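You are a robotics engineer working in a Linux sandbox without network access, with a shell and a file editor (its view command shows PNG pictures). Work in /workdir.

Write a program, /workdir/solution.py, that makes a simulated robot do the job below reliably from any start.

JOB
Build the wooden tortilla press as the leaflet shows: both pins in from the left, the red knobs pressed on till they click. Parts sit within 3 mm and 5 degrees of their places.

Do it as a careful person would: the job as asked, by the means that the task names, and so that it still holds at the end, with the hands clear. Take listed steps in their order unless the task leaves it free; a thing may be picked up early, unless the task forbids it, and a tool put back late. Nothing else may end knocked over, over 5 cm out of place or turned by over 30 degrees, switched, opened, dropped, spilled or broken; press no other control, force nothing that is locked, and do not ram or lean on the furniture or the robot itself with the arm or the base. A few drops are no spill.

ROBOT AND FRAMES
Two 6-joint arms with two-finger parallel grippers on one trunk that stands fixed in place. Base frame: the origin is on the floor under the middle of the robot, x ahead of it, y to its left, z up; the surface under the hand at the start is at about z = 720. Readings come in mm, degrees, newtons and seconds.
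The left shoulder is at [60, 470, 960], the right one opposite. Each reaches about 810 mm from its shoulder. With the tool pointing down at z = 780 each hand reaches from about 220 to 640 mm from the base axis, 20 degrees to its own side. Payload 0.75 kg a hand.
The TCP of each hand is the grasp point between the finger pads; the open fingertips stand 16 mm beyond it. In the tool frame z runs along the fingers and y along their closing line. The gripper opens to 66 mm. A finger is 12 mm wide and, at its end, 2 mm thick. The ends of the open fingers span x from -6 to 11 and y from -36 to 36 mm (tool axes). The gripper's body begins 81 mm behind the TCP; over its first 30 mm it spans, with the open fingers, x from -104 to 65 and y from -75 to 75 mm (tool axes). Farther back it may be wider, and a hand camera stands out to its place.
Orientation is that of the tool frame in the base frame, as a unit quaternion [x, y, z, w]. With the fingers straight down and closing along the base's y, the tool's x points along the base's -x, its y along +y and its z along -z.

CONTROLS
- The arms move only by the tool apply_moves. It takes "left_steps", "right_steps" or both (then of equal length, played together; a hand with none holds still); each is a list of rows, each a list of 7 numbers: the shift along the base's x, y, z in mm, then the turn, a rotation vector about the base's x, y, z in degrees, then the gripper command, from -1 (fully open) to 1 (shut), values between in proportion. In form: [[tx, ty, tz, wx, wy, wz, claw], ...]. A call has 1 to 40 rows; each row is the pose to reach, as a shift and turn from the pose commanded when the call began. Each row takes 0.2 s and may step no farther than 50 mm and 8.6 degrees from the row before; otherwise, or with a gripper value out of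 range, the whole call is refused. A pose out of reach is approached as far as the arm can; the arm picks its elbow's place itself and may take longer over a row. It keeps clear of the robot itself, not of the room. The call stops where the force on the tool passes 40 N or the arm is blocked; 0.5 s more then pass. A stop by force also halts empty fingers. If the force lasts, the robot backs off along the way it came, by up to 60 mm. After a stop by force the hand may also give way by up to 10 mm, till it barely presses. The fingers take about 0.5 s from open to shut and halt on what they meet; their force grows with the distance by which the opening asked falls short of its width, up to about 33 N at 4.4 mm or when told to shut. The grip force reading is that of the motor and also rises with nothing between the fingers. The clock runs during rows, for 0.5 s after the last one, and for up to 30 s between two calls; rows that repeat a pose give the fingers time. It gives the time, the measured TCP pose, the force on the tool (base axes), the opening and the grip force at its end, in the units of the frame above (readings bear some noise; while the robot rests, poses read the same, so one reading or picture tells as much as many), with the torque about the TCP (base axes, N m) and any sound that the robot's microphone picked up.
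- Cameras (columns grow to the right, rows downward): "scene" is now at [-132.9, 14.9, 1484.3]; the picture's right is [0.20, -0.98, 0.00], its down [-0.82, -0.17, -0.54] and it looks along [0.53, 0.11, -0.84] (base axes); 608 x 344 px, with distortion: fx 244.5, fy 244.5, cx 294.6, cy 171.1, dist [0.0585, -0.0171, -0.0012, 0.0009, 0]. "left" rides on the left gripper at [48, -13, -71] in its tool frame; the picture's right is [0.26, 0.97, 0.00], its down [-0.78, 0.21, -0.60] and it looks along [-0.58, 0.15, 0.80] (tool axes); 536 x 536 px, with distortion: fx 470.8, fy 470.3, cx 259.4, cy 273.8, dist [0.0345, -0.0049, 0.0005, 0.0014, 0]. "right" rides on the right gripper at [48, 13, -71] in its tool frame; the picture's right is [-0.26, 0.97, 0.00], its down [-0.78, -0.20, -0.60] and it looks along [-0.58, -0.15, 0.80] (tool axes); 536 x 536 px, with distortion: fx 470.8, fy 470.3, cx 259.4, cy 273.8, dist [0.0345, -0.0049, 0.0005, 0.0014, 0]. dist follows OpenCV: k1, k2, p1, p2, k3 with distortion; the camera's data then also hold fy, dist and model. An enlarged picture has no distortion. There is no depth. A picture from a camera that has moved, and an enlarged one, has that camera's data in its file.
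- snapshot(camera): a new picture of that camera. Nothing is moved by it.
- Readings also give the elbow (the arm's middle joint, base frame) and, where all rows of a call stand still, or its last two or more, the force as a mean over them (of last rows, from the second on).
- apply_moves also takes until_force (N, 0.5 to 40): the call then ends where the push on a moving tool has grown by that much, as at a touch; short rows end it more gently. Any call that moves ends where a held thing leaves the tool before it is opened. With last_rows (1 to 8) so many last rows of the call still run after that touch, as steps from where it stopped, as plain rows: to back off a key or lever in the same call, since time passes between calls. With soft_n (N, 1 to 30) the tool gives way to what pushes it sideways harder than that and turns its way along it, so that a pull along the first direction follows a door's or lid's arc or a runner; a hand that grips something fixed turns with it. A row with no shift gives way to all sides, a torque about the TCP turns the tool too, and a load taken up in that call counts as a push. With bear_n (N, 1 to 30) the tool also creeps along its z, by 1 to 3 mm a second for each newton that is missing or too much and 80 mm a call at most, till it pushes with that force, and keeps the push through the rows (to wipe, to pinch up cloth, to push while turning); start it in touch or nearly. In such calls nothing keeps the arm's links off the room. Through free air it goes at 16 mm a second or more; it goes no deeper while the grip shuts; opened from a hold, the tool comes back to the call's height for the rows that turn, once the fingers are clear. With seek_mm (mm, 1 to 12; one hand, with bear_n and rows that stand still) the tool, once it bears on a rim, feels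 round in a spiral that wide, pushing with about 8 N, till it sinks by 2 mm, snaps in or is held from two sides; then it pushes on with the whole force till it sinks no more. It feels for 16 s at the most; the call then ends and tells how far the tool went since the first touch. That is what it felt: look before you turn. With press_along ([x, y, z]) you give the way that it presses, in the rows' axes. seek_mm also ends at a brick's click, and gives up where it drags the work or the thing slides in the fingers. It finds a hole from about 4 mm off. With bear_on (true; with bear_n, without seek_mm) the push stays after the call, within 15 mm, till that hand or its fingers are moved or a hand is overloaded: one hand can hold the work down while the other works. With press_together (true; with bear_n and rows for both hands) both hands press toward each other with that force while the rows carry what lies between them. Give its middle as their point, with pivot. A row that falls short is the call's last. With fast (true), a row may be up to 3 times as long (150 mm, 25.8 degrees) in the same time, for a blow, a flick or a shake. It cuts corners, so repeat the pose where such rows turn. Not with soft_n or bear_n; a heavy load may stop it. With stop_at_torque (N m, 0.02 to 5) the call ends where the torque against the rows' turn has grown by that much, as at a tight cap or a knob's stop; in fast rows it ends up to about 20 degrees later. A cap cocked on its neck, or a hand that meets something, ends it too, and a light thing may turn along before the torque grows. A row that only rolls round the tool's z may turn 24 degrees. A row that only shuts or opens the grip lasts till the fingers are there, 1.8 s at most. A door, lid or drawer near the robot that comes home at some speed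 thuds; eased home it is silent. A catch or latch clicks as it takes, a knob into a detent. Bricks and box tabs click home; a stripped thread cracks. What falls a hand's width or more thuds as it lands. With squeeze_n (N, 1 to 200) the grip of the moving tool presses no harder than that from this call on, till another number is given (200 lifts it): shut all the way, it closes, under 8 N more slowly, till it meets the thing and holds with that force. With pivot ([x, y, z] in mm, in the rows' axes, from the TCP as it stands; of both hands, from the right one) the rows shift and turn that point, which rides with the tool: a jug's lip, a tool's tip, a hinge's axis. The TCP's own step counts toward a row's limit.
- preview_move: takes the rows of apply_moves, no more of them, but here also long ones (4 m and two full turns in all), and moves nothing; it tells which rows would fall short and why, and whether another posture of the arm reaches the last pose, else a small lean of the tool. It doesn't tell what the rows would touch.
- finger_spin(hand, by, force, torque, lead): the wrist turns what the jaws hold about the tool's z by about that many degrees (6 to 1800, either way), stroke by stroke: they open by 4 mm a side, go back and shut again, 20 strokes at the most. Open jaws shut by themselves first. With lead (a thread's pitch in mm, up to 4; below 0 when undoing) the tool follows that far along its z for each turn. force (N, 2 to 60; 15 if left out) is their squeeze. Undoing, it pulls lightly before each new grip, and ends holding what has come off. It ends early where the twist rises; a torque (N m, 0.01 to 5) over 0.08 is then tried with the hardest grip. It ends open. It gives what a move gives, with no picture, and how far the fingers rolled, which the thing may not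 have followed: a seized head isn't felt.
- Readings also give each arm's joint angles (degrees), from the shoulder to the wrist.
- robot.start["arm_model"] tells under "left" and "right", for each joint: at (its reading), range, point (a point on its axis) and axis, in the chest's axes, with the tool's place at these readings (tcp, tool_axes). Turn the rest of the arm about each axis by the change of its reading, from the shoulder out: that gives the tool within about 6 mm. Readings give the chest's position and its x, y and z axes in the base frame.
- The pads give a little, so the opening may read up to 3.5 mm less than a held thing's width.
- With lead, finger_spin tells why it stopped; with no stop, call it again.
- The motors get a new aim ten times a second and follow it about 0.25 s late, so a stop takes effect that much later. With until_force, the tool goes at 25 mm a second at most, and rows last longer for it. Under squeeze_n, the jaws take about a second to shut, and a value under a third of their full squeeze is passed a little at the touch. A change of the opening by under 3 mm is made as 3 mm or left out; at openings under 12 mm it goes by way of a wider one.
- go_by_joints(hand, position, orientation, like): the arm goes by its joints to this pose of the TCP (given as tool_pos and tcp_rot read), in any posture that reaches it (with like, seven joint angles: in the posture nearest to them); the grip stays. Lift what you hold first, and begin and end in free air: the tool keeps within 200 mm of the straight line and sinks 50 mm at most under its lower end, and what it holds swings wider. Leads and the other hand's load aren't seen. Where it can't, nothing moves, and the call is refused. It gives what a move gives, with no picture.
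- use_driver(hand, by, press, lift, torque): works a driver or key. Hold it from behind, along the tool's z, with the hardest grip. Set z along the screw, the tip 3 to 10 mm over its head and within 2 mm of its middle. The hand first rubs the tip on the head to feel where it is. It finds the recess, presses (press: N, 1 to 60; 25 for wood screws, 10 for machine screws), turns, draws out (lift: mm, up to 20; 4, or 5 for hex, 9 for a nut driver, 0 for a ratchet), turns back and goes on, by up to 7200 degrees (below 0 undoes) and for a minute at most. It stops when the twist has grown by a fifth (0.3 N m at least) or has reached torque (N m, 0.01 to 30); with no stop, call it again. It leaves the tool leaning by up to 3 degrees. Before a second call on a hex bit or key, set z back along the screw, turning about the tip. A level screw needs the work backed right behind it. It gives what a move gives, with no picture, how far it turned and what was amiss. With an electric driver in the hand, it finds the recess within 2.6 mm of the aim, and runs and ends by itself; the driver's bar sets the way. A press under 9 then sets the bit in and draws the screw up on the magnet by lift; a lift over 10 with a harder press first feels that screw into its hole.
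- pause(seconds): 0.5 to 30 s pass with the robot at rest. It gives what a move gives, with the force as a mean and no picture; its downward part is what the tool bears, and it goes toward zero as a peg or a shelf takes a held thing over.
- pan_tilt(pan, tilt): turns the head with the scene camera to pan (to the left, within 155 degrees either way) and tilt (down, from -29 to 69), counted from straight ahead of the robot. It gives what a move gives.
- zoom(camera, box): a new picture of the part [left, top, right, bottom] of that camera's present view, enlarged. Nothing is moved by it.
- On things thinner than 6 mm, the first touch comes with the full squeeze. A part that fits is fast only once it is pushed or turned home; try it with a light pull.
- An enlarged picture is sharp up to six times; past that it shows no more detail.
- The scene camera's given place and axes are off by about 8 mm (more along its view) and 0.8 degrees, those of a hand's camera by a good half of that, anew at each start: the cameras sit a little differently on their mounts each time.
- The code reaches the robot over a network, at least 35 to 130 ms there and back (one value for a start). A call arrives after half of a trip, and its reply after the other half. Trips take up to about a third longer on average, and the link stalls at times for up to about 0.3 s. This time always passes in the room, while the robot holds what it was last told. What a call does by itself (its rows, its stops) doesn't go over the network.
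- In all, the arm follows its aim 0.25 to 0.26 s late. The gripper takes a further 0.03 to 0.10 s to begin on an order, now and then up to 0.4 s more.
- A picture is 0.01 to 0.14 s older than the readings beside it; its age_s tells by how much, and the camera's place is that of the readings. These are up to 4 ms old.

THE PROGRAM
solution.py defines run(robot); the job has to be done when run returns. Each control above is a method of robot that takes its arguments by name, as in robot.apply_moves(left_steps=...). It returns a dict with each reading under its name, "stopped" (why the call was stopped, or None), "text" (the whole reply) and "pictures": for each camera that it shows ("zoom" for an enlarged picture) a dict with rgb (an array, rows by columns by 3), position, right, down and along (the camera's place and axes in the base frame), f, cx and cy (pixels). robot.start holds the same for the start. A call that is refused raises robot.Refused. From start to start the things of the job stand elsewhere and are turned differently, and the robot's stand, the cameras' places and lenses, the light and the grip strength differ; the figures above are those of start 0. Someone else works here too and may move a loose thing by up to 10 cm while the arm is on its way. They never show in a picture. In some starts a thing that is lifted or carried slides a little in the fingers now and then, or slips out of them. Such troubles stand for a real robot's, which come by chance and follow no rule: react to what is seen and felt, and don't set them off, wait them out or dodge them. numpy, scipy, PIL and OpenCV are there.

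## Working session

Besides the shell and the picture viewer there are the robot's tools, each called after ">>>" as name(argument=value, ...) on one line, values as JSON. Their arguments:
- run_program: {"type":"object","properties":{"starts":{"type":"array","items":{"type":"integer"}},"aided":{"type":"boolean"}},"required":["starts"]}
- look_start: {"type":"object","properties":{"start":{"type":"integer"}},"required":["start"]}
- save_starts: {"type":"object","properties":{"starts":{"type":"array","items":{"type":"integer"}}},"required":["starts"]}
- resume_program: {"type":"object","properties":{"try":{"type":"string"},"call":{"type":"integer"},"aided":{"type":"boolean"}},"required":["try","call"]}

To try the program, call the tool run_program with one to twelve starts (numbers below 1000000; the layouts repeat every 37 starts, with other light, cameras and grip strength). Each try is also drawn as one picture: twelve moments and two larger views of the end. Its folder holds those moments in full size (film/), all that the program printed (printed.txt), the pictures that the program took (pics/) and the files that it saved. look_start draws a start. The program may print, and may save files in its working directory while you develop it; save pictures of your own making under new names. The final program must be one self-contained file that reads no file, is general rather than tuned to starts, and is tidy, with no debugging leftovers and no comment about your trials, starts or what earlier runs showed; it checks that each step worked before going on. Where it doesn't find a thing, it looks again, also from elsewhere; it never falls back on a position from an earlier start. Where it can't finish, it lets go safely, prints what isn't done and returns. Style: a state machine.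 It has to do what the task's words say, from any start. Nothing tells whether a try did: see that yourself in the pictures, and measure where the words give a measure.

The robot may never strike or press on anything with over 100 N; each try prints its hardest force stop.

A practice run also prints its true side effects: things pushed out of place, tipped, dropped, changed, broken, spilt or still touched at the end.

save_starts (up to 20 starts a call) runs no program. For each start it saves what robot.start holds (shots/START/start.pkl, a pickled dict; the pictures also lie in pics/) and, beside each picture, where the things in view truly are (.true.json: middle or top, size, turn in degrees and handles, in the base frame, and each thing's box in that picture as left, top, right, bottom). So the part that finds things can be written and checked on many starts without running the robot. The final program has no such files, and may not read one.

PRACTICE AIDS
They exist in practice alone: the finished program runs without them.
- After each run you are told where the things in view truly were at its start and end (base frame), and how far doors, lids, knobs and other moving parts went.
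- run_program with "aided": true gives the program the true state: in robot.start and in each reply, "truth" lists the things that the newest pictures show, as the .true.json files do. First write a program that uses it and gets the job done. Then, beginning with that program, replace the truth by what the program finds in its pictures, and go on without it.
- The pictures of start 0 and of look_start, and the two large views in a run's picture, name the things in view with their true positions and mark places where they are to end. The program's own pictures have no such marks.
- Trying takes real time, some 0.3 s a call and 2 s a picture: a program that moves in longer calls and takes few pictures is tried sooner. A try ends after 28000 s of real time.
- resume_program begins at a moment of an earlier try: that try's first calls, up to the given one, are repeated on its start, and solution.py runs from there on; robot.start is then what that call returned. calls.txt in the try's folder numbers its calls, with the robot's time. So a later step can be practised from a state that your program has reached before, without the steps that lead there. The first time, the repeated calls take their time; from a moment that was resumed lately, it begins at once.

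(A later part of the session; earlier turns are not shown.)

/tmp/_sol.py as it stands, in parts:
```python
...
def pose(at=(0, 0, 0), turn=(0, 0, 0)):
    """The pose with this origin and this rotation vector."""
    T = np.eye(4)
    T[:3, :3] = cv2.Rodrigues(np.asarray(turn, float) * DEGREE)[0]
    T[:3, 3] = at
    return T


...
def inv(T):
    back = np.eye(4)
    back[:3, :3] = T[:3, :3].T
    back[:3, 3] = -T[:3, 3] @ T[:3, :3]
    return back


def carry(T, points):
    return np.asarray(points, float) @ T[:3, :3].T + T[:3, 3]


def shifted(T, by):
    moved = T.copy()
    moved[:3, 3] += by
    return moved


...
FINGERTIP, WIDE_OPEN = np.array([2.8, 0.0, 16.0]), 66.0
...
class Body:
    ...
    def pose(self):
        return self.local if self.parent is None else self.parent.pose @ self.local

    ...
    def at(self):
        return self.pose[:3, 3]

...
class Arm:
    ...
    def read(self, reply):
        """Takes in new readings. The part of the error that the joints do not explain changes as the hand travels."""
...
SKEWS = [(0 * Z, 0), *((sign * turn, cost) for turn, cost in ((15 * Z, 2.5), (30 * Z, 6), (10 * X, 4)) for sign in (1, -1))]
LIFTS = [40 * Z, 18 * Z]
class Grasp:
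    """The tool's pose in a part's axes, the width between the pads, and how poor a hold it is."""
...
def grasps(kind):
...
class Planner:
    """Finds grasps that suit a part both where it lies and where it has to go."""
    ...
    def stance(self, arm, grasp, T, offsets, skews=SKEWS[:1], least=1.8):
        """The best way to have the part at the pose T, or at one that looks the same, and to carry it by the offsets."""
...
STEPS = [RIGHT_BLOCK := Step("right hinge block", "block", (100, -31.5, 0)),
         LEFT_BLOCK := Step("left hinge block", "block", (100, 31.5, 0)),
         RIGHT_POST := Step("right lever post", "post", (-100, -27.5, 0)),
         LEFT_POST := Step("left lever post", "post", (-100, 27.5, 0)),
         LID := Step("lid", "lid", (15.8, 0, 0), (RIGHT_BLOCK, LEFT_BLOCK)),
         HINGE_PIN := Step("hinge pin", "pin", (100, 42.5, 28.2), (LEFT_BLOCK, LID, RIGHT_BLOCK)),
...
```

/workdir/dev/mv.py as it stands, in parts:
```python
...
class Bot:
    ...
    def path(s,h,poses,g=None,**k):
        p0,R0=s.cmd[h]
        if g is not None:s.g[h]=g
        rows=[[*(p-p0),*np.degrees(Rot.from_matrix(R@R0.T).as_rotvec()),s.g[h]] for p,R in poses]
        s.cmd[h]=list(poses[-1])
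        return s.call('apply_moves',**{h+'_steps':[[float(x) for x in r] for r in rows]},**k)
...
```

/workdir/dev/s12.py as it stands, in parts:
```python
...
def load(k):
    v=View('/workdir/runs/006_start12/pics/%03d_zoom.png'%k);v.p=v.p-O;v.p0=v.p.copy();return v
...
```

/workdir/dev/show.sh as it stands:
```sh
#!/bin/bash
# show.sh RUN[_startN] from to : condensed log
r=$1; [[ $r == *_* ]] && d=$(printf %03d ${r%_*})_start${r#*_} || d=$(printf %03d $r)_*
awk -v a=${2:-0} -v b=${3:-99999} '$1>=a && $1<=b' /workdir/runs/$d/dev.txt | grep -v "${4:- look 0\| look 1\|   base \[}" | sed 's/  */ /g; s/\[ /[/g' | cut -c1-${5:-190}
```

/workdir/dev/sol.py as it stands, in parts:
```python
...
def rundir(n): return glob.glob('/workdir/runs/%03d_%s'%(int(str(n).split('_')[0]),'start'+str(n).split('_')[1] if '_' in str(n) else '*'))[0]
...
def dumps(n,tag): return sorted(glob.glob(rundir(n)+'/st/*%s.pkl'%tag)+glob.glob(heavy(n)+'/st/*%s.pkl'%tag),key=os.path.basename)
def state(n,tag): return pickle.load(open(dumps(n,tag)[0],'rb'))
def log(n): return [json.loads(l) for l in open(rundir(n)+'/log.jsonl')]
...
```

```bash
cd /workdir; sed -n 75,348p src/c_vision.py
```

```text
                for a in np.arange(12) * np.pi / 12], np.float32)
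        table = self.maps[level]
        turn = np.rint(np.arctan2(normals[..., 1], normals[..., 0]) * 12 / np.pi).astype(int) % 12
        column, row = np.moveaxis(((pixels + 0.5) * shrink).astype(int), -1, 0)
        return table[turn, row.clip(0, table.shape[1] - 1), column.clip(0, table.shape[2] - 1)]

    def colours(self, pixels, colour):
        """Between 0 and 1: whether the pixels have the named colour."""
        if colour not in self.maps:
            hue, saturation, value = cv2.split(cv2.cvtColor(cv2.GaussianBlur(self.rgb.astype(np.float32) / 255, (0, 0), 1.0), cv2.COLOR_RGB2HSV))
            hue = (hue + 180) % 360 - 180
            self.maps[colour] = {
                "brown": lambda: band(hue, 16, 31, 4) * band(saturation, 0.36, 2, 0.1) * band(value, 0.12, 2, 0.06),
                "maroon": lambda: band(hue, -10, 18.5, 4) * band(saturation, 0.33, 2, 0.1) * band(value, 0.06, 0.8, 0.06),
                "red": lambda: band(hue, -20, 12, 6) * band(saturation, 0.5, 2, 0.1) * band(value, 0.25, 2, 0.1),
                "pale": lambda: band(hue, 27, 65, 6) * band(saturation, 0.12, 2, 0.06),
                "green": lambda: band(hue, 85, 160, 10) * band(saturation, 0.3, 2, 0.1),
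                "dark": lambda: band(value / np.percentile(value, 75), -1, 0.66, 0.12) * band(saturation, -1, 0.55, 0.1),
                "black": lambda: band(value, -1, 0.3, 0.1)}[colour]()
        column, row = np.moveaxis((pixels + 0.5).astype(int), -1, 0)
        return self.maps[colour][row.clip(0, self.size[1] - 1), column.clip(0, self.size[0] - 1)]

    def align(self, points, normals, doubt):
        """The small rigid motion, within the covariance `doubt` about their middle, that lays the samples best on edges."""
        middle, every = points.mean(axis=0), max(1, len(points) // 220)
        points, normals = points[::every], normals[::every]
        slopes = self.slopes(points, normals) @ twist_map(pose(middle))
        metric, prior, random = slopes.T @ slopes / len(points), np.linalg.inv(doubt), np.random.default_rng(0)
        count = int(np.clip(40 * np.sqrt(np.linalg.det(np.eye(6) + doubt @ metric / 4)), 200, 12000))
        guesses = np.vstack([np.zeros(6), random.multivariate_normal(np.zeros(6), 1.7 * doubt, count)])
        for shrink, scatter in ((0.35 if count > 3000 else 0.5, 3.5), (0.5, 2.0), (0.7, 1.2), (1.0, 0.7), (1.0, 0.7)):
            merit = -0.002 * np.sum(guesses @ prior * guesses, axis=1)
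            for part in np.array_split(np.arange(len(guesses)), len(guesses) // 1000 + 1):
                pixels = self.project(points + guesses[part, None, :3] + np.cross(guesses[part, None, 3:] * DEGREE, points - middle))
                merit[part] += np.mean(self.inside(pixels, 0) * (self.outlines(pixels, normals, shrink) - 0.15), axis=1)
            best = guesses[np.argsort(-merit)[:max(6, len(guesses) // 60)]]
            near = np.linalg.inv(prior + metric / scatter**2 * 3)
            guesses = np.vstack([best, best.repeat(40, axis=0) + random.multivariate_normal(np.zeros(6), (near + near.T) / 2, 40 * len(best))])
        return pose(middle + best[0, :3], best[0, 3:]) @ pose(-middle)


# ------------------------------------------------------------------------------------------------ what is believed

def spread(shift, turn):
    """Standard deviations of a pose, each of the two parts given as one number or three."""
    return np.r_[np.broadcast_to(shift, 3), np.broadcast_to(turn, 3)].astype(float)


class Body:
    """A frame that rides on a parent frame, with a shape or without. Its six errors are in its own axes."""

    errors = 6

    def __init__(self, kind=None, parent=None, local=np.eye(4)):
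        self.kind, self.parent, self.local, self.slot = kind, parent, local, None
        self.known = True

    @property
    def pose(self):
        return self.local if self.parent is None else self.parent.pose @ self.local

    @property
    def at(self):
        return self.pose[:3, 3]

    def motion(self, size):
        """The twist that each of the filter's errors gives this frame."""
        G = np.zeros((6, size)) if self.parent is None else self.parent.motion(size)
        if self.slot is not None:
            G[:, self.slot] = twist_map(self.pose)
        return G

    def nudge(self, by):
        self.local = self.local @ pose(by[:3], by[3:])

    @property
    def middle(self):
        return carry(self.pose, SHAPES[self.kind].middle)

    @property
    def root(self):
        return self if self.parent is None else self.parent.root

    def rides_on(self, other):
        return self is other or (self.parent is not None and self.parent.rides_on(other))


class Linkage(Body):
    """The tool's pose by an arm's joints, whose errors are the joints' offsets, their sag and the shoulder's place."""

    errors = 12
    SPREAD = np.array([1.5, 1.5, 1.5, 2.2, 2.2, 2.2, 0.8, 0.8, 0.8, 2, 2, 2])

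    def __init__(self, side):
        super().__init__()
        self.side, self.local, self.q, self.cached = side, np.zeros(12), np.zeros(6), (None, None)

    def solve(self, q):
        """The true tool pose at these readings, and its twist for each error."""
        frames, axes, tool = links(self.side, q)
        loads = np.cross(tool[:3, 3] - frames[:, :3, 3], -Z)
        bends = np.zeros((6, 9))
        bends[:, :6] = np.eye(6)
        bends[[1, 2, 4], [6, 7, 8]] = np.sum(loads * axes, axis=1)[[1, 2, 4]] / (500, 300, 150)
        frames, axes, tool = links(self.side, q + bends @ self.local[:9])
        twists = np.vstack([np.cross(frames[:, :3, 3], axes).T, axes.T]) * DEGREE
        return shifted(tool, self.local[9:]), np.hstack([twists @ bends, np.eye(6, 3)])

    def solved(self):
        key = self.q.tobytes() + self.local.tobytes()
        if key != self.cached[0]:
            self.cached = (key, self.solve(self.q))
        return self.cached[1]

    @property
    def pose(self):
        return self.solved()[0]

    def motion(self, size):
        G = np.zeros((6, size))
        G[:, self.slot] = self.solved()[1]
        return G

    def nudge(self, by):
        self.local = self.local + by


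class Belief:
    """A Kalman filter over the errors of all bodies, updated with the edges found in pictures."""

    def __init__(self):
        self.bodies, self.cov = [], np.zeros((0, 0))

    def add(self, body, deviations=None):
        self.bodies.append(body)
        if deviations is not None:
            body.slot = slice(len(self.cov), len(self.cov) + body.errors)
            self.cov = np.pad(self.cov, (0, body.errors))
            self.loosen(body, deviations)
        return body

    def loosen(self, body, deviations, frame=None):
        """Adds to the doubt about a body, in its own axes or in those of a frame."""
        root = np.diag(deviations) if frame is None else np.linalg.solve(twist_map(body.pose), twist_map(frame) * deviations)
        self.cov[body.slot, body.slot] += root @ root.T

    def fade(self, body, share, deviations):
        """Keeps only a share of what is known about an error that wanders about zero."""
        body.local = blend(np.eye(4), body.local, share)
        self.cov[body.slot] *= share
        self.cov[:, body.slot] *= share
        self.loosen(body, deviations * np.sqrt(1 - share**2))

    def put(self, body, parent, T, deviations, frame=None):
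        """Starts afresh with a body, at the pose T and riding on the parent."""
        body.parent, body.local, body.known = parent, inv(parent.pose) @ T, True
        self.cov[body.slot], self.cov[:, body.slot] = 0, 0
        self.loosen(body, deviations, frame)

    def save(self):
        return [(body.parent, body.local, body.known) for body in self.bodies], self.cov.copy()

    def restore(self, saved):
        for body, state in zip(self.bodies, saved[0]):
            body.parent, body.local, body.known = state
        self.cov = saved[1].copy()

    def doubt(self, body, other, point):
        """Covariance of the shift (mm) of a point of a body, and of its turn (degrees), against another body."""
        G = np.linalg.solve(twist_map(pose(point)), body.motion(len(self.cov)) - other.motion(len(self.cov)))
        return G @ self.cov @ G.T

    def solids(self, without=()):
        return [body for body in self.bodies if body.kind and body.known and body not in without]

    def hidden(self, view, points):
        """Which points other bodies hide in a view. The robot's parts are modelled roughly and get a margin."""
        hidden = np.zeros(len(points), bool)
        for body in self.solids():
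            back = inv(body.pose)
            margin = {"finger": 1.0, "knuckle": 1.5, "left": 3.0, "right": 3.0, "forearm": 5.0}.get(body.kind, 0.0)
            eye = carry(back, view.pose[:3, 3])
            if not margin or SHAPES[body.kind].gap(eye[None]) > margin:
                hidden |= SHAPES[body.kind].hides(eye, carry(back, points), margin)
        return hidden

    def visible(self, view, bodies):
        """For each body the indices of the edge samples that the view should show."""
        facing = {}
        for body in bodies:
            if body.kind == "finger" and body.parent is not view.camera.parent:
                continue
            points, chosen = SHAPES[body.kind].contour(carry(inv(body.pose), view.pose[:3, 3]))
            points = carry(body.pose, points)
            chosen = np.flatnonzero(chosen & view.inside(view.project(points)) & (carry(inv(view.pose), points)[:, 2] > 30))
            facing[body] = (chosen, points[chosen])
        if not facing:
            return {}
        hidden = self.hidden(view, np.vstack([points for _, points in facing.values()]))
        hidden = dict(zip(facing, np.split(hidden, np.cumsum([len(chosen) for chosen, _ in facing.values()])[:-1])))
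        shown = {body: chosen if body.kind == "finger" else chosen[~hidden[body]] for body, (chosen, _) in facing.items()}
        return {body: chosen for body, chosen in shown.items() if len(chosen) >= 6}

    @staticmethod
    def samples(view, body, chosen):
        shape, T = SHAPES[body.kind], body.pose
        points = carry(T, shape.contour(carry(inv(T), view.pose[:3, 3]))[0][chosen])
        return points, view.project(points), view.normals(points, shape.tangents[chosen] @ T[:3, :3].T)

    def rough_alignment(self, view, shown, scope):
        """A coarse match of the whole picture; what rides in a hand or is much in doubt is matched by itself."""
        groups, motions = {}, {}
        for body in shown:
            leader = body
            while leader.parent is not None and (leader.slot is None or np.diag(self.cov)[leader.slot].max() < 2):
                leader = leader.parent
            if body.kind != "finger":
                groups.setdefault(leader, []).append(body)
        for group in groups.values():
            points, _, normals = map(np.vstack, zip(*(self.samples(view, body, shown[body]) for body in group)))
            doubt = self.doubt(max(group, key=lambda body: len(shown[body])), view.camera, points.mean(axis=0))
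            motions.update(dict.fromkeys(group, view.align(points, normals, scope**2 * doubt + np.diag(spread(0.6, 0.2) ** 2))))
        return motions

    def evidence(self, view, body, chosen, reach, motion=None):
        """The information that a view holds on a body's twist against the camera, and the share of edges found."""
        points, pixels, normals = self.samples(view, body, chosen)
        shape, middle = SHAPES[body.kind], points.mean(axis=0)
        start = pixels if motion is None else view.project(carry(motion, points))
        offsets, trust = view.edges(start, normals, shape.ridges[chosen], reach)
        scale = view.scale(middle)
        noise = np.hypot(0.6, 0.15 * scale)
        weights = trust / (1 + (offsets / max(reach / 3, noise)) ** 2) ** 2 * min(1.0, shape.step * scale / 4) / noise**2
        slopes = view.slopes(points, normals)
        information = slopes.T @ (slopes * weights[:, None])
        pull = slopes.T @ (weights * (offsets + np.sum((start - pixels) * normals, axis=1)))
        # However many samples there are, the model and the lens allow only so much precision.
        floor = twist_map(pose(middle)) * spread(0.12, 0.12 / DEGREE / max(length(points - middle).mean(), 5))
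        temper = np.linalg.inv(np.eye(6) + information @ floor @ floor.T)
        return temper @ information, temper @ pull, np.mean(trust * (np.abs(offsets) < 1.2 * noise + 0.4))

    def fit(self, views, bodies, scopes=(1.0,)):
        """Fits all errors to the views, after coarse matches within these shares of the doubt.

        Gives, for each view and body, the count of samples and the share of them that was found.
        """
        size = len(self.cov)
        prior, moved = np.linalg.inv(self.cov), np.zeros(size)
        shown, found = {}, {}
        for turn, reach in enumerate((4, 5, 4) * len(scopes) + (3, 2.5, 2, 2)):
            information, pull, found = prior.copy(), -prior @ moved, {}
            scope = scopes[turn // 3] if turn % 3 == 0 and turn // 3 < len(scopes) else 0
            for view in views:
                view.pose = view.camera.pose
                if turn == 0 or turn % 3 == 1:
                    shown[view] = self.visible(view, bodies)
                motions = self.rough_alignment(view, shown[view], scope) if scope else {}
                for body, chosen in shown[view].items():
                    local, drive, share = self.evidence(view, body, chosen, reach, motions.get(body))
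                    G = body.motion(size) - view.camera.motion(size)
                    information += G.T @ local @ G
                    pull += G.T @ drive
                    found[view, body] = (len(chosen), share)
            step = np.linalg.solve(information, pull)
            moved += step
            for body in self.bodies:
                if body.slot is not None:
                    body.nudge(step[body.slot])
        cov = np.linalg.inv(information)
        self.cov = (cov + cov.T) / 2
        for view in views:
            view.pose = view.camera.pose
        return found
```

```bash
cd /workdir/dev; sed -n 1,140p ../src/b_shapes.py | grep -n "lid\|bar\|lever\|BRACKET\|finger\|knuckle\|left" | cut -c1-220; cat > t_pinch.py <<'EOF'
from sol import *
for run,tag in (('34_78','0934_true_up'),('34_53','0923_true_up')):
    job=state(run,tag); rig=job.rig
    for dy in (0,-50):
        job.bench.board.local=shifted(job.bench.board.local,dy*Y)
        for step in STEPS:
            if step.kind not in ('lid','bar','lever'): continue
            part=job.placed[step]; P=Planner(rig,job.bench,part); out=[]
            for x in (0,-15,-30,-45):
                best=None
                for arm in rig.arms:
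                    for g in grasps(step.kind):
                        if abs(g.pose[1,1])<0.99: continue
                        s=P.stance(arm,Grasp(shifted(g.pose,x*X),g.width,g.cost),job.base.pose@pose(step.place),LIFTS,SKEWS[:1],1.0)
                        if s and (best is None or s.price<best.price): best=s
                out.append('x%d: %s'%(x,'-' if best is None else '%s %.1f+%.1f z%s o%d'%(best.arm.name[0],best.cost,best.grasp.cost,best.tool[:3,2].round(2).tolist(),best.opening)))
            print(job.bench.board.at.round(),step.kind,*out)
EOF
python3 t_pinch.py
```

```text
5:    """Samples along a thing's edges, and the convex solids that it is made of.
12:        self.step, self.rows, self.solids, self.corners = step, [], [], []
21:    def solid(self, corners, normals, radius=0.0):
25:        self.solids.append((normals, (corners @ normals.T).max(axis=0), centre, length(corners - centre).max(), radius))
30:        return self.solid(list(itertools.product(*zip(low, high))), [*AXES, *-AXES], radius)
33:        """A box; `without` names faces, as their normals, whose edges are left out."""
66:        return self.solid([*(a + radius * around), *(b + radius * around)], [*around, axis, -axis], 0.1 * radius)
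69:        """The solid between two quadrangles, with its edges at the tip and along the sides."""
76:        return self.solid(corners, [*faces, Z, -Z])
99:        """Which points are hidden from the viewpoint by the solids, grown by a margin."""
101:        for normals, bounds, centre, size, radius in self.solids:
112:        """How far along each ray the first solid begins."""
115:        for normals, bounds, centre, size, _ in self.solids:
126:        """About how far the nearest of the points is from the solids; below zero if it is inside."""
129:        return min((points @ normals.T - bounds).max(axis=1).min() for normals, bounds, *_ in self.solids)
133:TABLE_Z, BOARD_THICKNESS, BASE_THICKNESS, BRACKET_HEIGHT, TENON = 720.0, 9.0, 28.0, 8.0, 14.0
134:BRACKET_END = 91.0
139:STOCK = {"lid": [(0.7, -330.3, 0)], "lever": [(1, -195, 12)], "knob": [(40, -125.5, 14), (-40, -125.5, 14)],
140:         "post": [(-100, 295, 14), (-34, 295, 14)], "block": [(34, 295, 14), (100, 295, 14)], "bar": [],
[582.  11. 732.] lid x0: - x-15: - x-30: - x-45: -
[582.  11. 732.] bar x0: - x-15: - x-30: - x-45: -
[582.  11. 732.] lever x0: l 7.7+1.5 z[0.71, -0.0, -0.7] o38 x-15: l 6.4+1.9 z[0.71, -0.0, -0.7] o38 x-30: l 5.4+1.9 z[0.71, -0.0, -0.7] o38 x-45: l 5.5+1.9 z[0.71, -0.0, -0.7] o38
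[582. -39. 732.] lid x0: - x-15: - x-30: - x-45: -
[582. -39. 732.] bar x0: r 7.3+3.0 z[0.51, -0.0, -0.86] o46 x-15: r 8.4+1.9 z[0.51, -0.0, -0.86] o46 x-30: r 9.9+3.0 z[0.51, -0.0, -0.86] o46 x-45: r 7.1+3.0 z[0.51, -0.0, -0.86] o46
[582. -39. 732.] lever x0: r 3.5+1.5 z[0.71, -0.0, -0.7] o38 x-15: r 3.8+1.9 z[0.71, -0.0, -0.7] o38 x-30: r 4.2+1.5 z[0.51, -0.0, -0.86] o38 x-45: r 2.6+1.5 z[0.51, -0.0, -0.86] o38
[537.   9. 728.] lid x0: - x-15: - x-30: - x-45: -
[537.   9. 728.] bar x0: l 5.3+3.4 z[0.5, 0.0, -0.86] o46 x-15: l 6.1+1.9 z[0.5, 0.0, -0.86] o46 x-30: l 6.9+3.4 z[0.5, 0.0, -0.86] o46 x-45: l 5.2+3.4 z[0.5, 0.0, -0.86] o46
[537.   9. 728.] lever x0: l 2.9+1.9 z[0.71, 0.0, -0.7] o38 x-15: l 3.9+1.9 z[0.71, 0.0, -0.7] o38 x-30: l 3.3+1.9 z[0.5, 0.0, -0.86] o38 x-45: l 2.4+1.5 z[0.5, 0.0, -0.86] o38
[537. -41. 728.] lid x0: r 4.2+1.9 z[0.5, 0.0, -0.86] o54 x-15: r 9.4+1.9 z[0.26, 0.0, -0.96] o54 x-30: r 6.3+1.1 z[0.26, 0.0, -0.96] o54 x-45: r 4.5+1.5 z[0.26, 0.0, -0.96] o54
[537. -41. 728.] bar x0: r 4.5+1.9 z[0.5, 0.0, -0.86] o46 x-15: r 3.3+1.9 z[0.5, 0.0, -0.86] o46 x-30: r 5.3+1.5 z[0.26, 0.0, -0.96] o46 x-45: r 3.9+1.9 z[0.26, 0.0, -0.96] o40
[537. -41. 728.] lever x0: r 1.5+1.9 z[0.71, 0.0, -0.7] o38 x-15: r 1.7+1.5 z[0.5, 0.0, -0.86] o38 x-30: r 0.9+1.9 z[0.5, 0.0, -0.86] o38 x-45: r 0.9+1.5 z[0.5, 0.0, -0.86] o38
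```

```bash
cd /workdir/dev; cat > ret.py <<'EOF'
"ret.py RUN start... : the way home of the base (belief) and the true board"
from sol import *
import re
for s in sys.argv[2:]:
    run='%d_%s'%(int(sys.argv[1]),s); L=open(rundir(run)+'/dev.txt').read().split('\n'); on=False; last=None; line=''
    looks={int(os.path.basename(f)[4:8]):f for f in dumps(run,'') if '/look' in f}
    print('==',run,end='')
    for l in L:
        if '=====' in l:
            on='return_base' in l
            if on: print('\n%s:'%l.split()[0],end=' ')
        if on and ' press ' in l: line='%s%s'%('L' if ' l miss' in l else '','R' if ' r miss' in l else '')+l.split()[3]
        if on and ('TROUBLE' in l or 'STOP' in l): print(l[10:70],end=' ')
        if on and ' base [' in l and 'ends' in l:
            (a,b)=json.loads(l.split('ends')[1]); now='%.0f(%.1f,%.1f)'%((a[0]+b[0])/2,a[1],b[1]); n=int(l.split()[0]); board=''
            for k in (n,n-1,n-2):
                if k in looks and not board:
                    t=pickle.load(open(looks[k],'rb'))[5]; t=(t['things'] if isinstance(t,dict) else t) or []
                    board=''.join('B%d,%d'%tuple(x['centre'][:2]) for x in t if 'board' in x['name'])
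            if line or last is None: print(line+'>'+now+(board if board!=last else ''),end=' '); last=board or last or ''
            line=''
    print()
EOF
python3 ret.py 034 45 53 78 79 44
```

```text
== 34_45
673: >-204(-1.3,-1.5) LR5>-184(6.2,1.1)B585,10 LR3>-147(15.1,3.5) 
713: LR6>-108(13.2,0.4) LR4>-91(14.2,-2.9)B586,10 LR5>-70(13.6,-6.0) LR6>-55(12.3,-7.0) LR5>-46(12.3,-7.8) LR6>-38(10.7,-5.5) LR4>-34(7.9,0.8) 
783: L1>-34(7.9,1.0) L5>-34(7.3,-1.8)B586,9 L7>-34(6.9,-3.1) L3>-34(6.8,-3.4) L1>-35(6.8,-3.5) L1>-35(6.8,-3.6) 
841: LR4>-26(8.5,-6.0) 
869: R1>-26(8.3,-6.1) R3>-25(10.0,-0.4) R9>-25(10.6,-0.3) R9>-25(11.1,-0.3)B586,10 
917: LR5>-24(10.6,-0.4) LR6>-21(9.4,-0.4)B587,10 LR6>-19(9.4,-0.5) LR7>-14(11.7,-1.9) 
976: L1>-14(12.0,-1.7) L3>-16(4.0,-1.6) L5>-18(-0.6,-1.9) 
1009: LR4>-11(-1.2,-1.6) LR5>-4(-1.2,-1.1) LR4>-2(-1.1,-1.1) LR6>1(-1.0,-0.7) 
1061: 
== 34_53
615: >-157(0.4,-3.3) LR7>-150(1.9,-2.9)B536,10 
648: LR4>-109(10.0,-0.2) LR5>-90(14.5,-10.8) LR5>-69(14.2,-15.0) LR6>-55(15.6,-16.8)B537,10 LR4>-46(13.3,-17.4) LR9>-37(14.0,-15.4) LR5>-31(13.4,-12.1) LR3>-25(13.7,-8.8) LR8>-21(15.3,-8.4) 
733: R1>-21(15.5,-8.8)B538,10 R4>-21(16.4,-7.4) R4>-21(20.1,-0.4) R9>-21(20.6,-0.5) R8>-21(20.9,-0.6) 
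788: LR5>-18(18.7,-0.7) 
822: L2>-18(18.5,-0.6) L4>-20(11.2,-1.4) L4>-23(2.2,-1.4) L7>-24(0.6,-1.4) L1>-24(0.4,-1.5) 
870: LR3>-18(-0.6,-0.5) LR5>-11(-0.9,-0.0) LR4>-5(-0.8,-0.1) LR4>-2(-0.7,0.2) LR3>0(-0.6,0.1) 
917: 
== 34_78
699: >-203(-6.1,-4.8) LR3>-183(-13.3,-0.6)B585,10 LR4>-149(-12.5,1.2) 
734: LR4>-111(-13.8,0.4) LR4>-90(-13.4,4.2) LR5>-70(-11.4,6.1) LR3>-59(-7.5,1.4) LR5>-57(-5.8,-1.3) LR4>-52(-1.7,-9.5) LR5>-48(2.4,-16.6) LR4>-43(7.0,-25.3) 
800: R1>-44(7.0,-25.4) R4>-43(8.4,-20.0) R3>-41(8.4,-13.9) R3>-40(9.8,-7.0) R6>-39(10.3,-2.7) 
848: LR4>-32(10.8,-4.8) LR6>-28(8.2,0.0) LR6>-23(4.1,-0.0) LR4>-17(2.4,-0.5) LR6>-10(0.7,-0.0) LR3>-5(-0.1,0.1) LR5>-1(0.6,0.1) LR6>0(0.5,0.1) 
928: 
== 34_79
667: >-158(1.7,-3.3) LR7>-150(3.7,-3.4)B535,-40 
700: LR4>-111(13.4,2.8) LR4>-89(19.9,-2.2)B536,-40 LR3>-71(18.8,-1.3) LR5>-58(23.7,-5.9) LR7>-57(24.3,-6.2) 
750: LR5>-47(20.4,-4.3) LR4>-39(18.3,-3.3) LR6>-32(16.7,-2.9) LR5>-28(14.3,0.4)B537,-40 LR6>-27(14.3,0.1) 
807: LR5>-24(11.3,0.3) LR6>-21(7.6,0.4) LR4>-18(6.6,0.4) LR5>-11(3.8,0.3) LR4>-5(2.0,0.3) LR4>-2(1.4,0.3) LR6>0(0.8,0.5)B538,-40 
879: 
== 34_44
635: >-157(-1.7,-7.5) LR4>-150(1.3,-4.1)B535,-40 
672: LR6>-108(13.7,1.9) LR4>-90(15.8,-5.1)B536,-40 LR4>-69(16.0,-7.1) LR5>-55(16.9,-6.1) LR3>-46(15.7,-4.7) LR3>-38(16.2,-4.4) LR5>-32(15.4,-4.0)B537,-40 LR4>-29(14.0,0.2) LR3>-27(12.7,-0.3) LR5>-26(11.4,-1.0)B537,-41 LR9>-24(10.1,-1.5) LR9>-22(8.4,-1.2) LR6>-18(7.5,-1.2) LR5>-8(4.6,-1.4)B538,-41 
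790: L1>-8(5.1,-1.3) L6>-9(1.4,-1.3) L6>-9(0.1,-1.7) 
823: LR3>-6(-0.2,-1.4) LR3>-2(-0.7,-1.0) LR4>1(-0.3,-1.2) 
863: 
```

```bash
cd /workdir/dev; cat > t_slide.py <<'EOF'
"t_slide.py RUN from to : fingertips in the base's axes at each look"
from sol import *
run,a,b=sys.argv[1],int(sys.argv[2]),int(sys.argv[3]); L=log(run)
looks={int(os.path.basename(f)[4:8]):f for f in dumps(run,'') if '/look' in f}
import re
bases={int(l.split()[0]):l for l in open(rundir(run)+'/dev.txt') if ' base [' in l and 'ends' in l}
job=pickle.load(open(looks[min(k for k in looks if k>=a)],'rb'))[0]; B=job.bench.board.pose
for d in L:
    if not a<=d['n']<=b: continue
    tips={k:carry(np.array(d['arms'][k]['true']),FINGERTIP) for k in ('left','right')}
    if d['name']=='apply_moves': print(d['n'],*['%s%s %s F%s'%(k[0],'*' if k+'_steps' in d['args'] else ' ',carry(inv(B),tips[k]).round(1).tolist(),np.array(d[k+'_contact_force']).round().astype(int).tolist()) for k in tips])
    if d['n'] in bases:
        v=[float(x) for x in re.findall(r'-?\d+\.\d*',bases[d['n']])[:6]]; T=B@pose(v[:3],v[3:])
        print('    base',v,'tips',*[carry(inv(T),tips[k]).round(1).tolist() for k in tips])
EOF
python3 t_slide.py 34_78 760 800; ./show.sh 34_78 734 762 | grep "travel"
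```

```text
    base [-88.7, -4.3, 35.1, -0.6, 3.1, 4.2] tips [-122.4, 75.5, -17.2] [-121.2, -81.1, -21.2]
761 l* [-199.0, 59.0, 21.8] F[-10, 13, 8] r* [-188.1, -97.7, 18.3] F[-10, -10, 7]
762 l* [-198.5, 59.0, 22.3] F[-1, -6, -6] r* [-187.3, -98.0, 18.6] F[-4, -5, -5]
763 l* [-197.2, 60.0, 22.6] F[-2, -9, -7] r* [-185.4, -97.6, 20.0] F[-6, -1, -4]
764 l  [-196.8, 60.3, 22.6] F[-1, -8, -8] r* [-185.1, -97.9, 20.9] F[-8, -9, 2]
765 l  [-196.3, 60.8, 22.8] F[-1, -8, -7] r* [-184.1, -98.1, 21.6] F[-10, -12, 8]
    base [-68.5, -2.4, 34.1, -0.5, 2.7, 4.2] tips [-122.2, 72.5, -16.6] [-121.5, -86.9, -18.9]
768 l* [-186.5, 55.9, 21.3] F[-12, 13, 8] r* [-168.7, -104.3, 19.1] F[-7, -10, 7]
769 l* [-183.3, 57.4, 21.4] F[-10, 7, 7] r  [-168.3, -103.9, 19.4] F[-6, -9, 7]
770 l* [-182.5, 56.3, 22.5] F[-3, -2, -5] r  [-168.1, -103.9, 19.4] F[-6, -8, 7]
    base [-57.7, -2.8, 33.7, -0.5, 2.5, 2.1] tips [-121.9, 63.7, -16.1] [-113.3, -96.8, -20.1]
773 l* [-182.3, 55.2, 21.6] F[-11, 13, 8] r* [-162.7, -107.0, 20.6] F[-3, -5, -4]
774 l* [-182.2, 54.5, 20.7] F[-11, 13, 8] r  [-162.3, -106.7, 21.1] F[-3, -4, -5]
775 l* [-180.2, 52.9, 23.2] F[-8, 2, -3] r  [-161.8, -106.5, 21.5] F[-3, -3, -4]
776 l* [-180.4, 55.0, 21.4] F[-3, -5, 5] r  [-161.4, -106.2, 21.9] F[-1, -2, -3]
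777 l* [-179.4, 54.2, 23.0] F[-4, 0, -3] r  [-161.3, -106.1, 22.2] F[-1, -2, -4]
    base [-55.4, -3.4, 33.0, -0.3, 2.4, 1.1] tips [-122.4, 60.0, -14.9] [-107.3, -100.6, -15.8]
780 l* [-176.0, 47.0, 21.2] F[-11, 8, 8] r* [-148.1, -113.6, 19.2] F[-7, -8, 8]
781 l* [-175.5, 47.9, 21.0] F[-10, 5, -3] r* [-147.3, -112.2, 20.2] F[-2, -5, -3]
782 l* [-175.1, 48.5, 21.2] F[-11, 10, 2] r  [-147.0, -111.8, 20.7] F[-1, -4, -3]
783 l* [-171.5, 50.1, 22.7] F[-12, 13, 8] r  [-146.9, -111.4, 21.2] F[-1, -3, -4]
    base [-51.2, -5.4, 33.5, -0.4, 2.3, -1.9] tips [-121.5, 51.6, -15.3] [-91.6, -109.0, -16.8]
786 l* [-171.2, 50.8, 19.5] F[-12, 14, 8] r* [-141.5, -110.1, 19.4] F[-7, -10, 6]
787 l* [-167.4, 51.8, 20.8] F[-9, 4, -2] r* [-140.0, -109.2, 20.6] F[-2, -2, -4]
788 l* [-167.3, 51.8, 21.0] F[-5, -5, -6] r  [-139.7, -109.0, 21.1] F[-1, -2, -4]
789 l* [-166.8, 52.4, 21.1] F[-6, -2, -4] r  [-139.5, -108.8, 21.4] F[0, 0, -5]
790 l* [-164.3, 51.4, 23.3] F[-11, 9, 1] r  [-139.2, -108.7, 21.8] F[0, 0, -6]
    base [-47.0, -7.0, 33.7, -0.4, 2.2, -4.5] tips [-121.0, 49.1, -14.6] [-83.4, -108.5, -16.0]
793 l* [-161.3, 51.4, 18.8] F[-13, 10, 8] r* [-130.0, -107.8, 18.8] F[-6, -10, 6]
794 l* [-159.7, 55.1, 17.9] F[-2, -8, -7] r  [-129.7, -107.6, 18.9] F[-6, -9, 6]
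795 l* [-157.1, 57.0, 18.4] F[-9, 6, -5] r  [-129.4, -107.5, 18.9] F[-6, -8, 6]
796 l* [-155.3, 55.8, 20.7] F[-2, -9, -6] r  [-129.3, -107.3, 19.2] F[-5, -7, 5]
    base [-42.0, -9.1, 34.8, -0.3, 2.3, -7.7] tips [-120.3, 49.2, -18.5] [-72.6, -108.9, -19.3]
799 l* [-162.8, 59.2, 55.8] F[8, -13, -12] r  [-128.8, -107.3, 19.1] F[-5, -5, 4]
800 l  [-163.4, 59.8, 56.0] F[7, -12, -11] r* [-139.3, -108.6, 55.4] F[8, 10, -11]
 735 1127 travel l [327.5 472.2 979.2] miss 5.7 1.0 q [-0. -15. 119. 1. 75. -1.]
 736 1136 travel r [327.3 -469.9 979.6] miss 5.7 0.9 q [1. -16. 120. -2. 73. -0.]
 740 1153 travel l [336. 73.6 795.2] miss 0.9 0.3 q [70. 30. 114. -80. 34. -131.]
 742 1170 travel r [348.4 -83.1 795.9] miss 2.7 0.2 q [69. 30. 116. -87. 33. -129.]
```

```bash
cd /workdir/dev; python3 t_slide.py 34_53 668 732 | grep "base"; echo; python3 t_slide.py 34_44 690 790 | grep "base"; echo;  python3 t_slide.py 34_79 715 880 | grep "base"; python3 t_slide.py 34_53 680 700 | grep -v "base"
```

```text
    base [-108.2, 4.9, 35.5, -0.1, 0.1, -2.4] tips [-127.8, 75.8, -14.3] [-133.3, -77.2, -14.7]
    base [-89.2, 1.7, 34.6, 0.2, 1.2, -6.0] tips [-122.9, 74.7, -13.8] [-127.6, -76.8, -12.7]
    base [-68.1, -0.6, 33.8, 0.3, 2.1, -7.0] tips [-123.8, 73.9, -16.8] [-126.3, -73.3, -11.8]
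    base [-53.8, -0.9, 34.0, 0.4, 3.0, -7.8] tips [-121.6, 71.5, -18.9] [-125.6, -70.0, -15.1]
    base [-45.0, -2.3, 33.9, 0.4, 2.9, -7.4] tips [-120.4, 71.4, -18.7] [-125.2, -66.7, -16.2]
    base [-35.5, -1.0, 33.7, 0.3, 2.8, -7.1] tips [-120.2, 71.8, -17.4] [-124.8, -63.8, -16.2]
    base [-29.3, 0.4, 32.3, 0.4, 2.6, -6.1] tips [-121.6, 71.6, -17.8] [-125.4, -62.7, -14.9]
    base [-24.0, 2.2, 31.9, 0.4, 2.6, -5.4] tips [-121.8, 70.0, -15.6] [-125.8, -62.4, -14.8]
    base [-20.2, 3.2, 31.7, 0.4, 2.5, -5.7] tips [-121.3, 67.5, -16.4] [-125.6, -61.6, -14.2]

    base [-107.6, 7.5, 35.1, 0.2, -0.0, -2.9] tips [-133.7, 77.4, -13.8] [-133.1, -79.3, -15.0]
    base [-89.9, 5.1, 34.8, 0.5, -0.1, -5.0] tips [-128.2, 76.6, -14.0] [-124.8, -79.3, -12.2]
    base [-68.5, 4.1, 34.2, 0.6, 0.9, -5.5] tips [-128.1, 76.0, -15.3] [-124.3, -79.1, -12.6]
    base [-53.9, 5.0, 33.0, 0.7, 2.5, -5.5] tips [-127.4, 73.8, -17.2] [-123.0, -79.5, -14.3]
    base [-44.8, 5.2, 33.2, 0.6, 2.5, -4.9] tips [-126.6, 73.7, -17.5] [-122.4, -79.5, -15.8]
    base [-36.9, 5.5, 32.3, 0.7, 2.3, -4.9] tips [-126.7, 73.2, -16.2] [-123.0, -79.7, -15.0]
    base [-30.7, 5.3, 32.5, 0.7, 2.3, -4.6] tips [-126.1, 73.0, -16.4] [-122.6, -79.7, -15.6]
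    base [-27.6, 6.8, 32.6, 0.6, 2.2, -3.3] tips [-126.0, 72.9, -17.4] [-121.6, -80.3, -16.6]
    base [-26.3, 5.9, 32.6, 0.6, 2.2, -3.1] tips [-126.2, 70.4, -17.6] [-117.4, -86.7, -18.1]
    base [-24.8, 5.0, 32.3, 0.5, 2.2, -3.0] tips [-126.4, 68.0, -17.9] [-111.9, -91.7, -17.1]
    base [-23.2, 4.1, 32.5, 0.3, 2.4, -2.8] tips [-126.4, 66.0, -17.5] [-105.5, -95.9, -16.2]
    base [-20.5, 3.3, 32.1, 0.6, 2.1, -2.3] tips [-126.7, 64.3, -17.1] [-99.3, -98.5, -12.1]
    base [-17.4, 2.8, 31.7, 0.6, 2.1, -2.1] tips [-127.0, 64.3, -16.6] [-95.1, -99.6, -13.4]
    base [-7.1, 1.5, 31.8, 0.3, 2.1, -1.4] tips [-125.8, 62.7, -14.1] [-94.5, -101.5, -14.1]

    base [-110.5, 8.2, 35.4, -0.1, -0.0, -2.6] tips [-130.0, 76.2, -13.7] [-129.9, -78.1, -14.2]
    base [-87.7, 8.6, 34.3, 0.4, 1.9, -5.3] tips [-126.4, 71.4, -16.5] [-123.2, -81.7, -16.2]
    base [-69.3, 8.4, 33.7, 0.5, 2.8, -4.8] tips [-125.8, 68.0, -19.5] [-120.2, -86.7, -18.8]
    base [-56.4, 8.5, 33.1, 0.7, 2.6, -7.1] tips [-125.7, 59.3, -17.7] [-110.1, -95.3, -16.7]
    base [-55.7, 8.7, 33.2, 0.6, 2.6, -7.3] tips [-125.3, 58.4, -20.0] [-102.6, -96.8, -14.1]
    base [-56.0, 8.4, 33.5, 0.6, 2.6, -7.3] tips [-227.6, 479.2, 199.6] [-108.5, -453.4, 214.7]
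    base [-55.7, 8.4, 33.4, 0.6, 2.6, -7.4] tips [-131.6, 73.3, 25.6] [-128.7, -77.7, 25.6]
    base [-55.7, 8.4, 33.5, 0.6, 2.6, -7.4] tips [-127.3, 78.5, -19.8] [-125.5, -79.6, -18.5]
    base [-45.3, 7.7, 33.2, 0.5, 2.5, -5.9] tips [-120.7, 76.4, -17.8] [-120.9, -81.1, -16.7]
    base [-37.9, 7.2, 32.9, 0.5, 2.3, -5.2] tips [-120.6, 76.2, -18.6] [-120.8, -82.7, -16.8]
    base [-30.7, 6.6, 32.7, 0.5, 2.2, -4.7] tips [-120.3, 75.5, -17.2] [-120.5, -85.8, -17.9]
    base [-26.8, 7.1, 32.5, 0.4, 2.1, -3.3] tips [-120.5, 75.9, -17.2] [-120.9, -86.2, -15.1]
    base [-25.9, 7.0, 32.3, 0.4, 2.1, -3.4] tips [-120.6, 69.3, -16.5] [-110.9, -93.0, -12.6]
    base [-26.1, 7.1, 32.7, 0.4, 2.1, -3.4] tips [-224.7, 494.3, 199.8] [-165.8, -446.0, 213.0]
    base [-26.0, 7.0, 32.7, 0.5, 2.1, -3.4] tips [-132.4, 74.8, 23.6] [-130.0, -79.8, 22.8]
    base [-26.0, 7.0, 32.7, 0.5, 2.1, -3.3] tips [-124.8, 76.4, -15.3] [-127.7, -77.9, -17.1]
    base [-22.7, 5.7, 32.2, 0.3, 2.1, -2.6] tips [-121.6, 74.2, -14.1] [-121.1, -80.6, -14.8]
    base [-19.8, 3.8, 32.5, 0.3, 2.0, -1.7] tips [-120.7, 71.4, -16.1] [-120.4, -81.9, -14.9]
    base [-17.4, 3.4, 32.3, 0.3, 2.0, -1.5] tips [-120.7, 70.3, -15.4] [-120.6, -81.3, -14.7]
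    base [-10.3, 1.9, 32.2, 0.3, 1.9, -0.8] tips [-120.4, 70.5, -16.6] [-120.3, -79.2, -12.6]
    base [-3.7, 1.0, 32.2, 0.3, 1.9, -0.4] tips [-120.7, 69.5, -14.9] [-120.0, -80.4, -13.0]
    base [-1.2, 0.7, 32.2, 0.3, 1.9, -0.3] tips [-120.2, 68.7, -15.1] [-119.5, -79.9, -13.2]
    base [1.0, 0.4, 32.4, 0.6, 1.7, -0.1] tips [-119.7, 69.3, -15.8] [-119.2, -80.3, -13.3]
680 l  [-183.2, 88.4, 21.7] F[-9, 6, 7] r* [-205.2, -57.3, 25.7] F[-16, -12, 10]
681 l  [-182.8, 88.1, 21.9] F[-7, 6, 8] r* [-203.2, -58.0, 26.3] F[-15, -12, 10]
682 l  [-182.6, 87.9, 21.8] F[-5, 6, 6] r* [-202.8, -58.0, 26.4] F[-10, -4, 10]
685 l* [-168.6, 86.9, 22.1] F[-14, 9, 10] r* [-195.2, -53.7, 25.9] F[-20, -19, 13]
686 l  [-167.0, 87.1, 21.5] F[-8, 6, 8] r* [-190.0, -53.7, 25.8] F[-18, -17, 11]
687 l  [-166.4, 86.9, 21.6] F[-7, 6, 7] r* [-189.5, -53.8, 25.9] F[-12, -9, 8]
688 l  [-166.1, 86.9, 21.7] F[-8, 4, 6] r* [-188.9, -53.3, 25.7] F[-19, -18, 9]
689 l  [-165.8, 86.7, 21.8] F[-7, 4, 6] r* [-188.7, -53.0, 25.5] F[-12, -5, 10]
690 l  [-165.4, 86.5, 21.8] F[-5, 5, 6] r* [-188.5, -53.1, 25.3] F[-5, 3, 8]
693 l* [-158.0, 84.4, 21.9] F[-14, 11, 12] r* [-183.4, -50.7, 23.7] F[-18, -20, 12]
694 l  [-157.3, 84.6, 22.1] F[-12, 10, 11] r* [-183.0, -50.5, 23.7] F[-13, -9, 9]
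695 l  [-156.5, 84.2, 21.6] F[-10, 8, 8] r* [-179.9, -51.7, 23.6] F[-15, -13, 6]
696 l  [-156.1, 84.1, 21.6] F[-8, 6, 8] r* [-178.5, -52.2, 23.8] F[-14, -12, 6]
699 l* [-150.9, 83.2, 20.7] F[-14, 11, 10] r* [-174.2, -49.8, 23.4] F[-16, -17, 9]
700 l* [-148.5, 85.3, 20.5] F[2, 0, -5] r* [-173.1, -48.1, 23.6] F[-16, -16, 8]
```

```bash
cd /workdir; ls; ls src dev; wc -l src/*; du -sh /workdir /tmp/heavy 2>/dev/null
```

```text
__pycache__
dev
mont.py
pics
runs
shots
solution.py
src
start0
t1.py
t2.py
t3.py
tab.py
dev:
a1.py
a2.py
ba.py
build.sh
cfg.py
crops.py
e1.py
e2.py
e3.py
e4.py
ed.py
f1.py
f2.pkl
f2.py
f3.pkl
f3.py
fake.py
fnd.py
fresh.sh
k1.py
kin.py
lg.py
meas.py
mv.py
off.py
p1.py
p2.py
pl1.py
pl2.py
pl3.py
pl4.py
plot.py
q1.py
q2.py
q3.py
relook.py
res.sh
ret.py
rp.py
s.sh
s12.py
s13.py
shape.py
show.sh
sol.py
src_033
stash.sh
t10.py
t_bar.py
t_col.py
t_conv.py
t_conv2.py
t_cred.py
t_find.py
t_find2.py
t_hand.py
t_inn.py
t_lever.py
t_lift.py
t_lp.py
t_mount.py
t_p2.py
t_pick.py
t_pin.py
t_pinch.py
t_ret.py
t_ret2.py
t_sh.py
t_slide.py
t_snap.py
t_snap2.py
t_truth.py
t_watch.py
tc.py
tc2.py
x1.py
x2.py
x3.py
x4.py

src:
a_geometry.py
b_shapes.py
c_vision.py
d_search.py
e_robot.py
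f_bench.py
g_grasps.py
h_job.py
z_dev.py
   148 src/a_geometry.py
   241 src/b_shapes.py
   348 src/c_vision.py
    86 src/d_search.py
   457 src/e_robot.py
   245 src/f_bench.py
   183 src/g_grasps.py
   831 src/h_job.py
    64 src/z_dev.py
  2603 total
303M	/workdir
2.6G	/tmp/heavy
```

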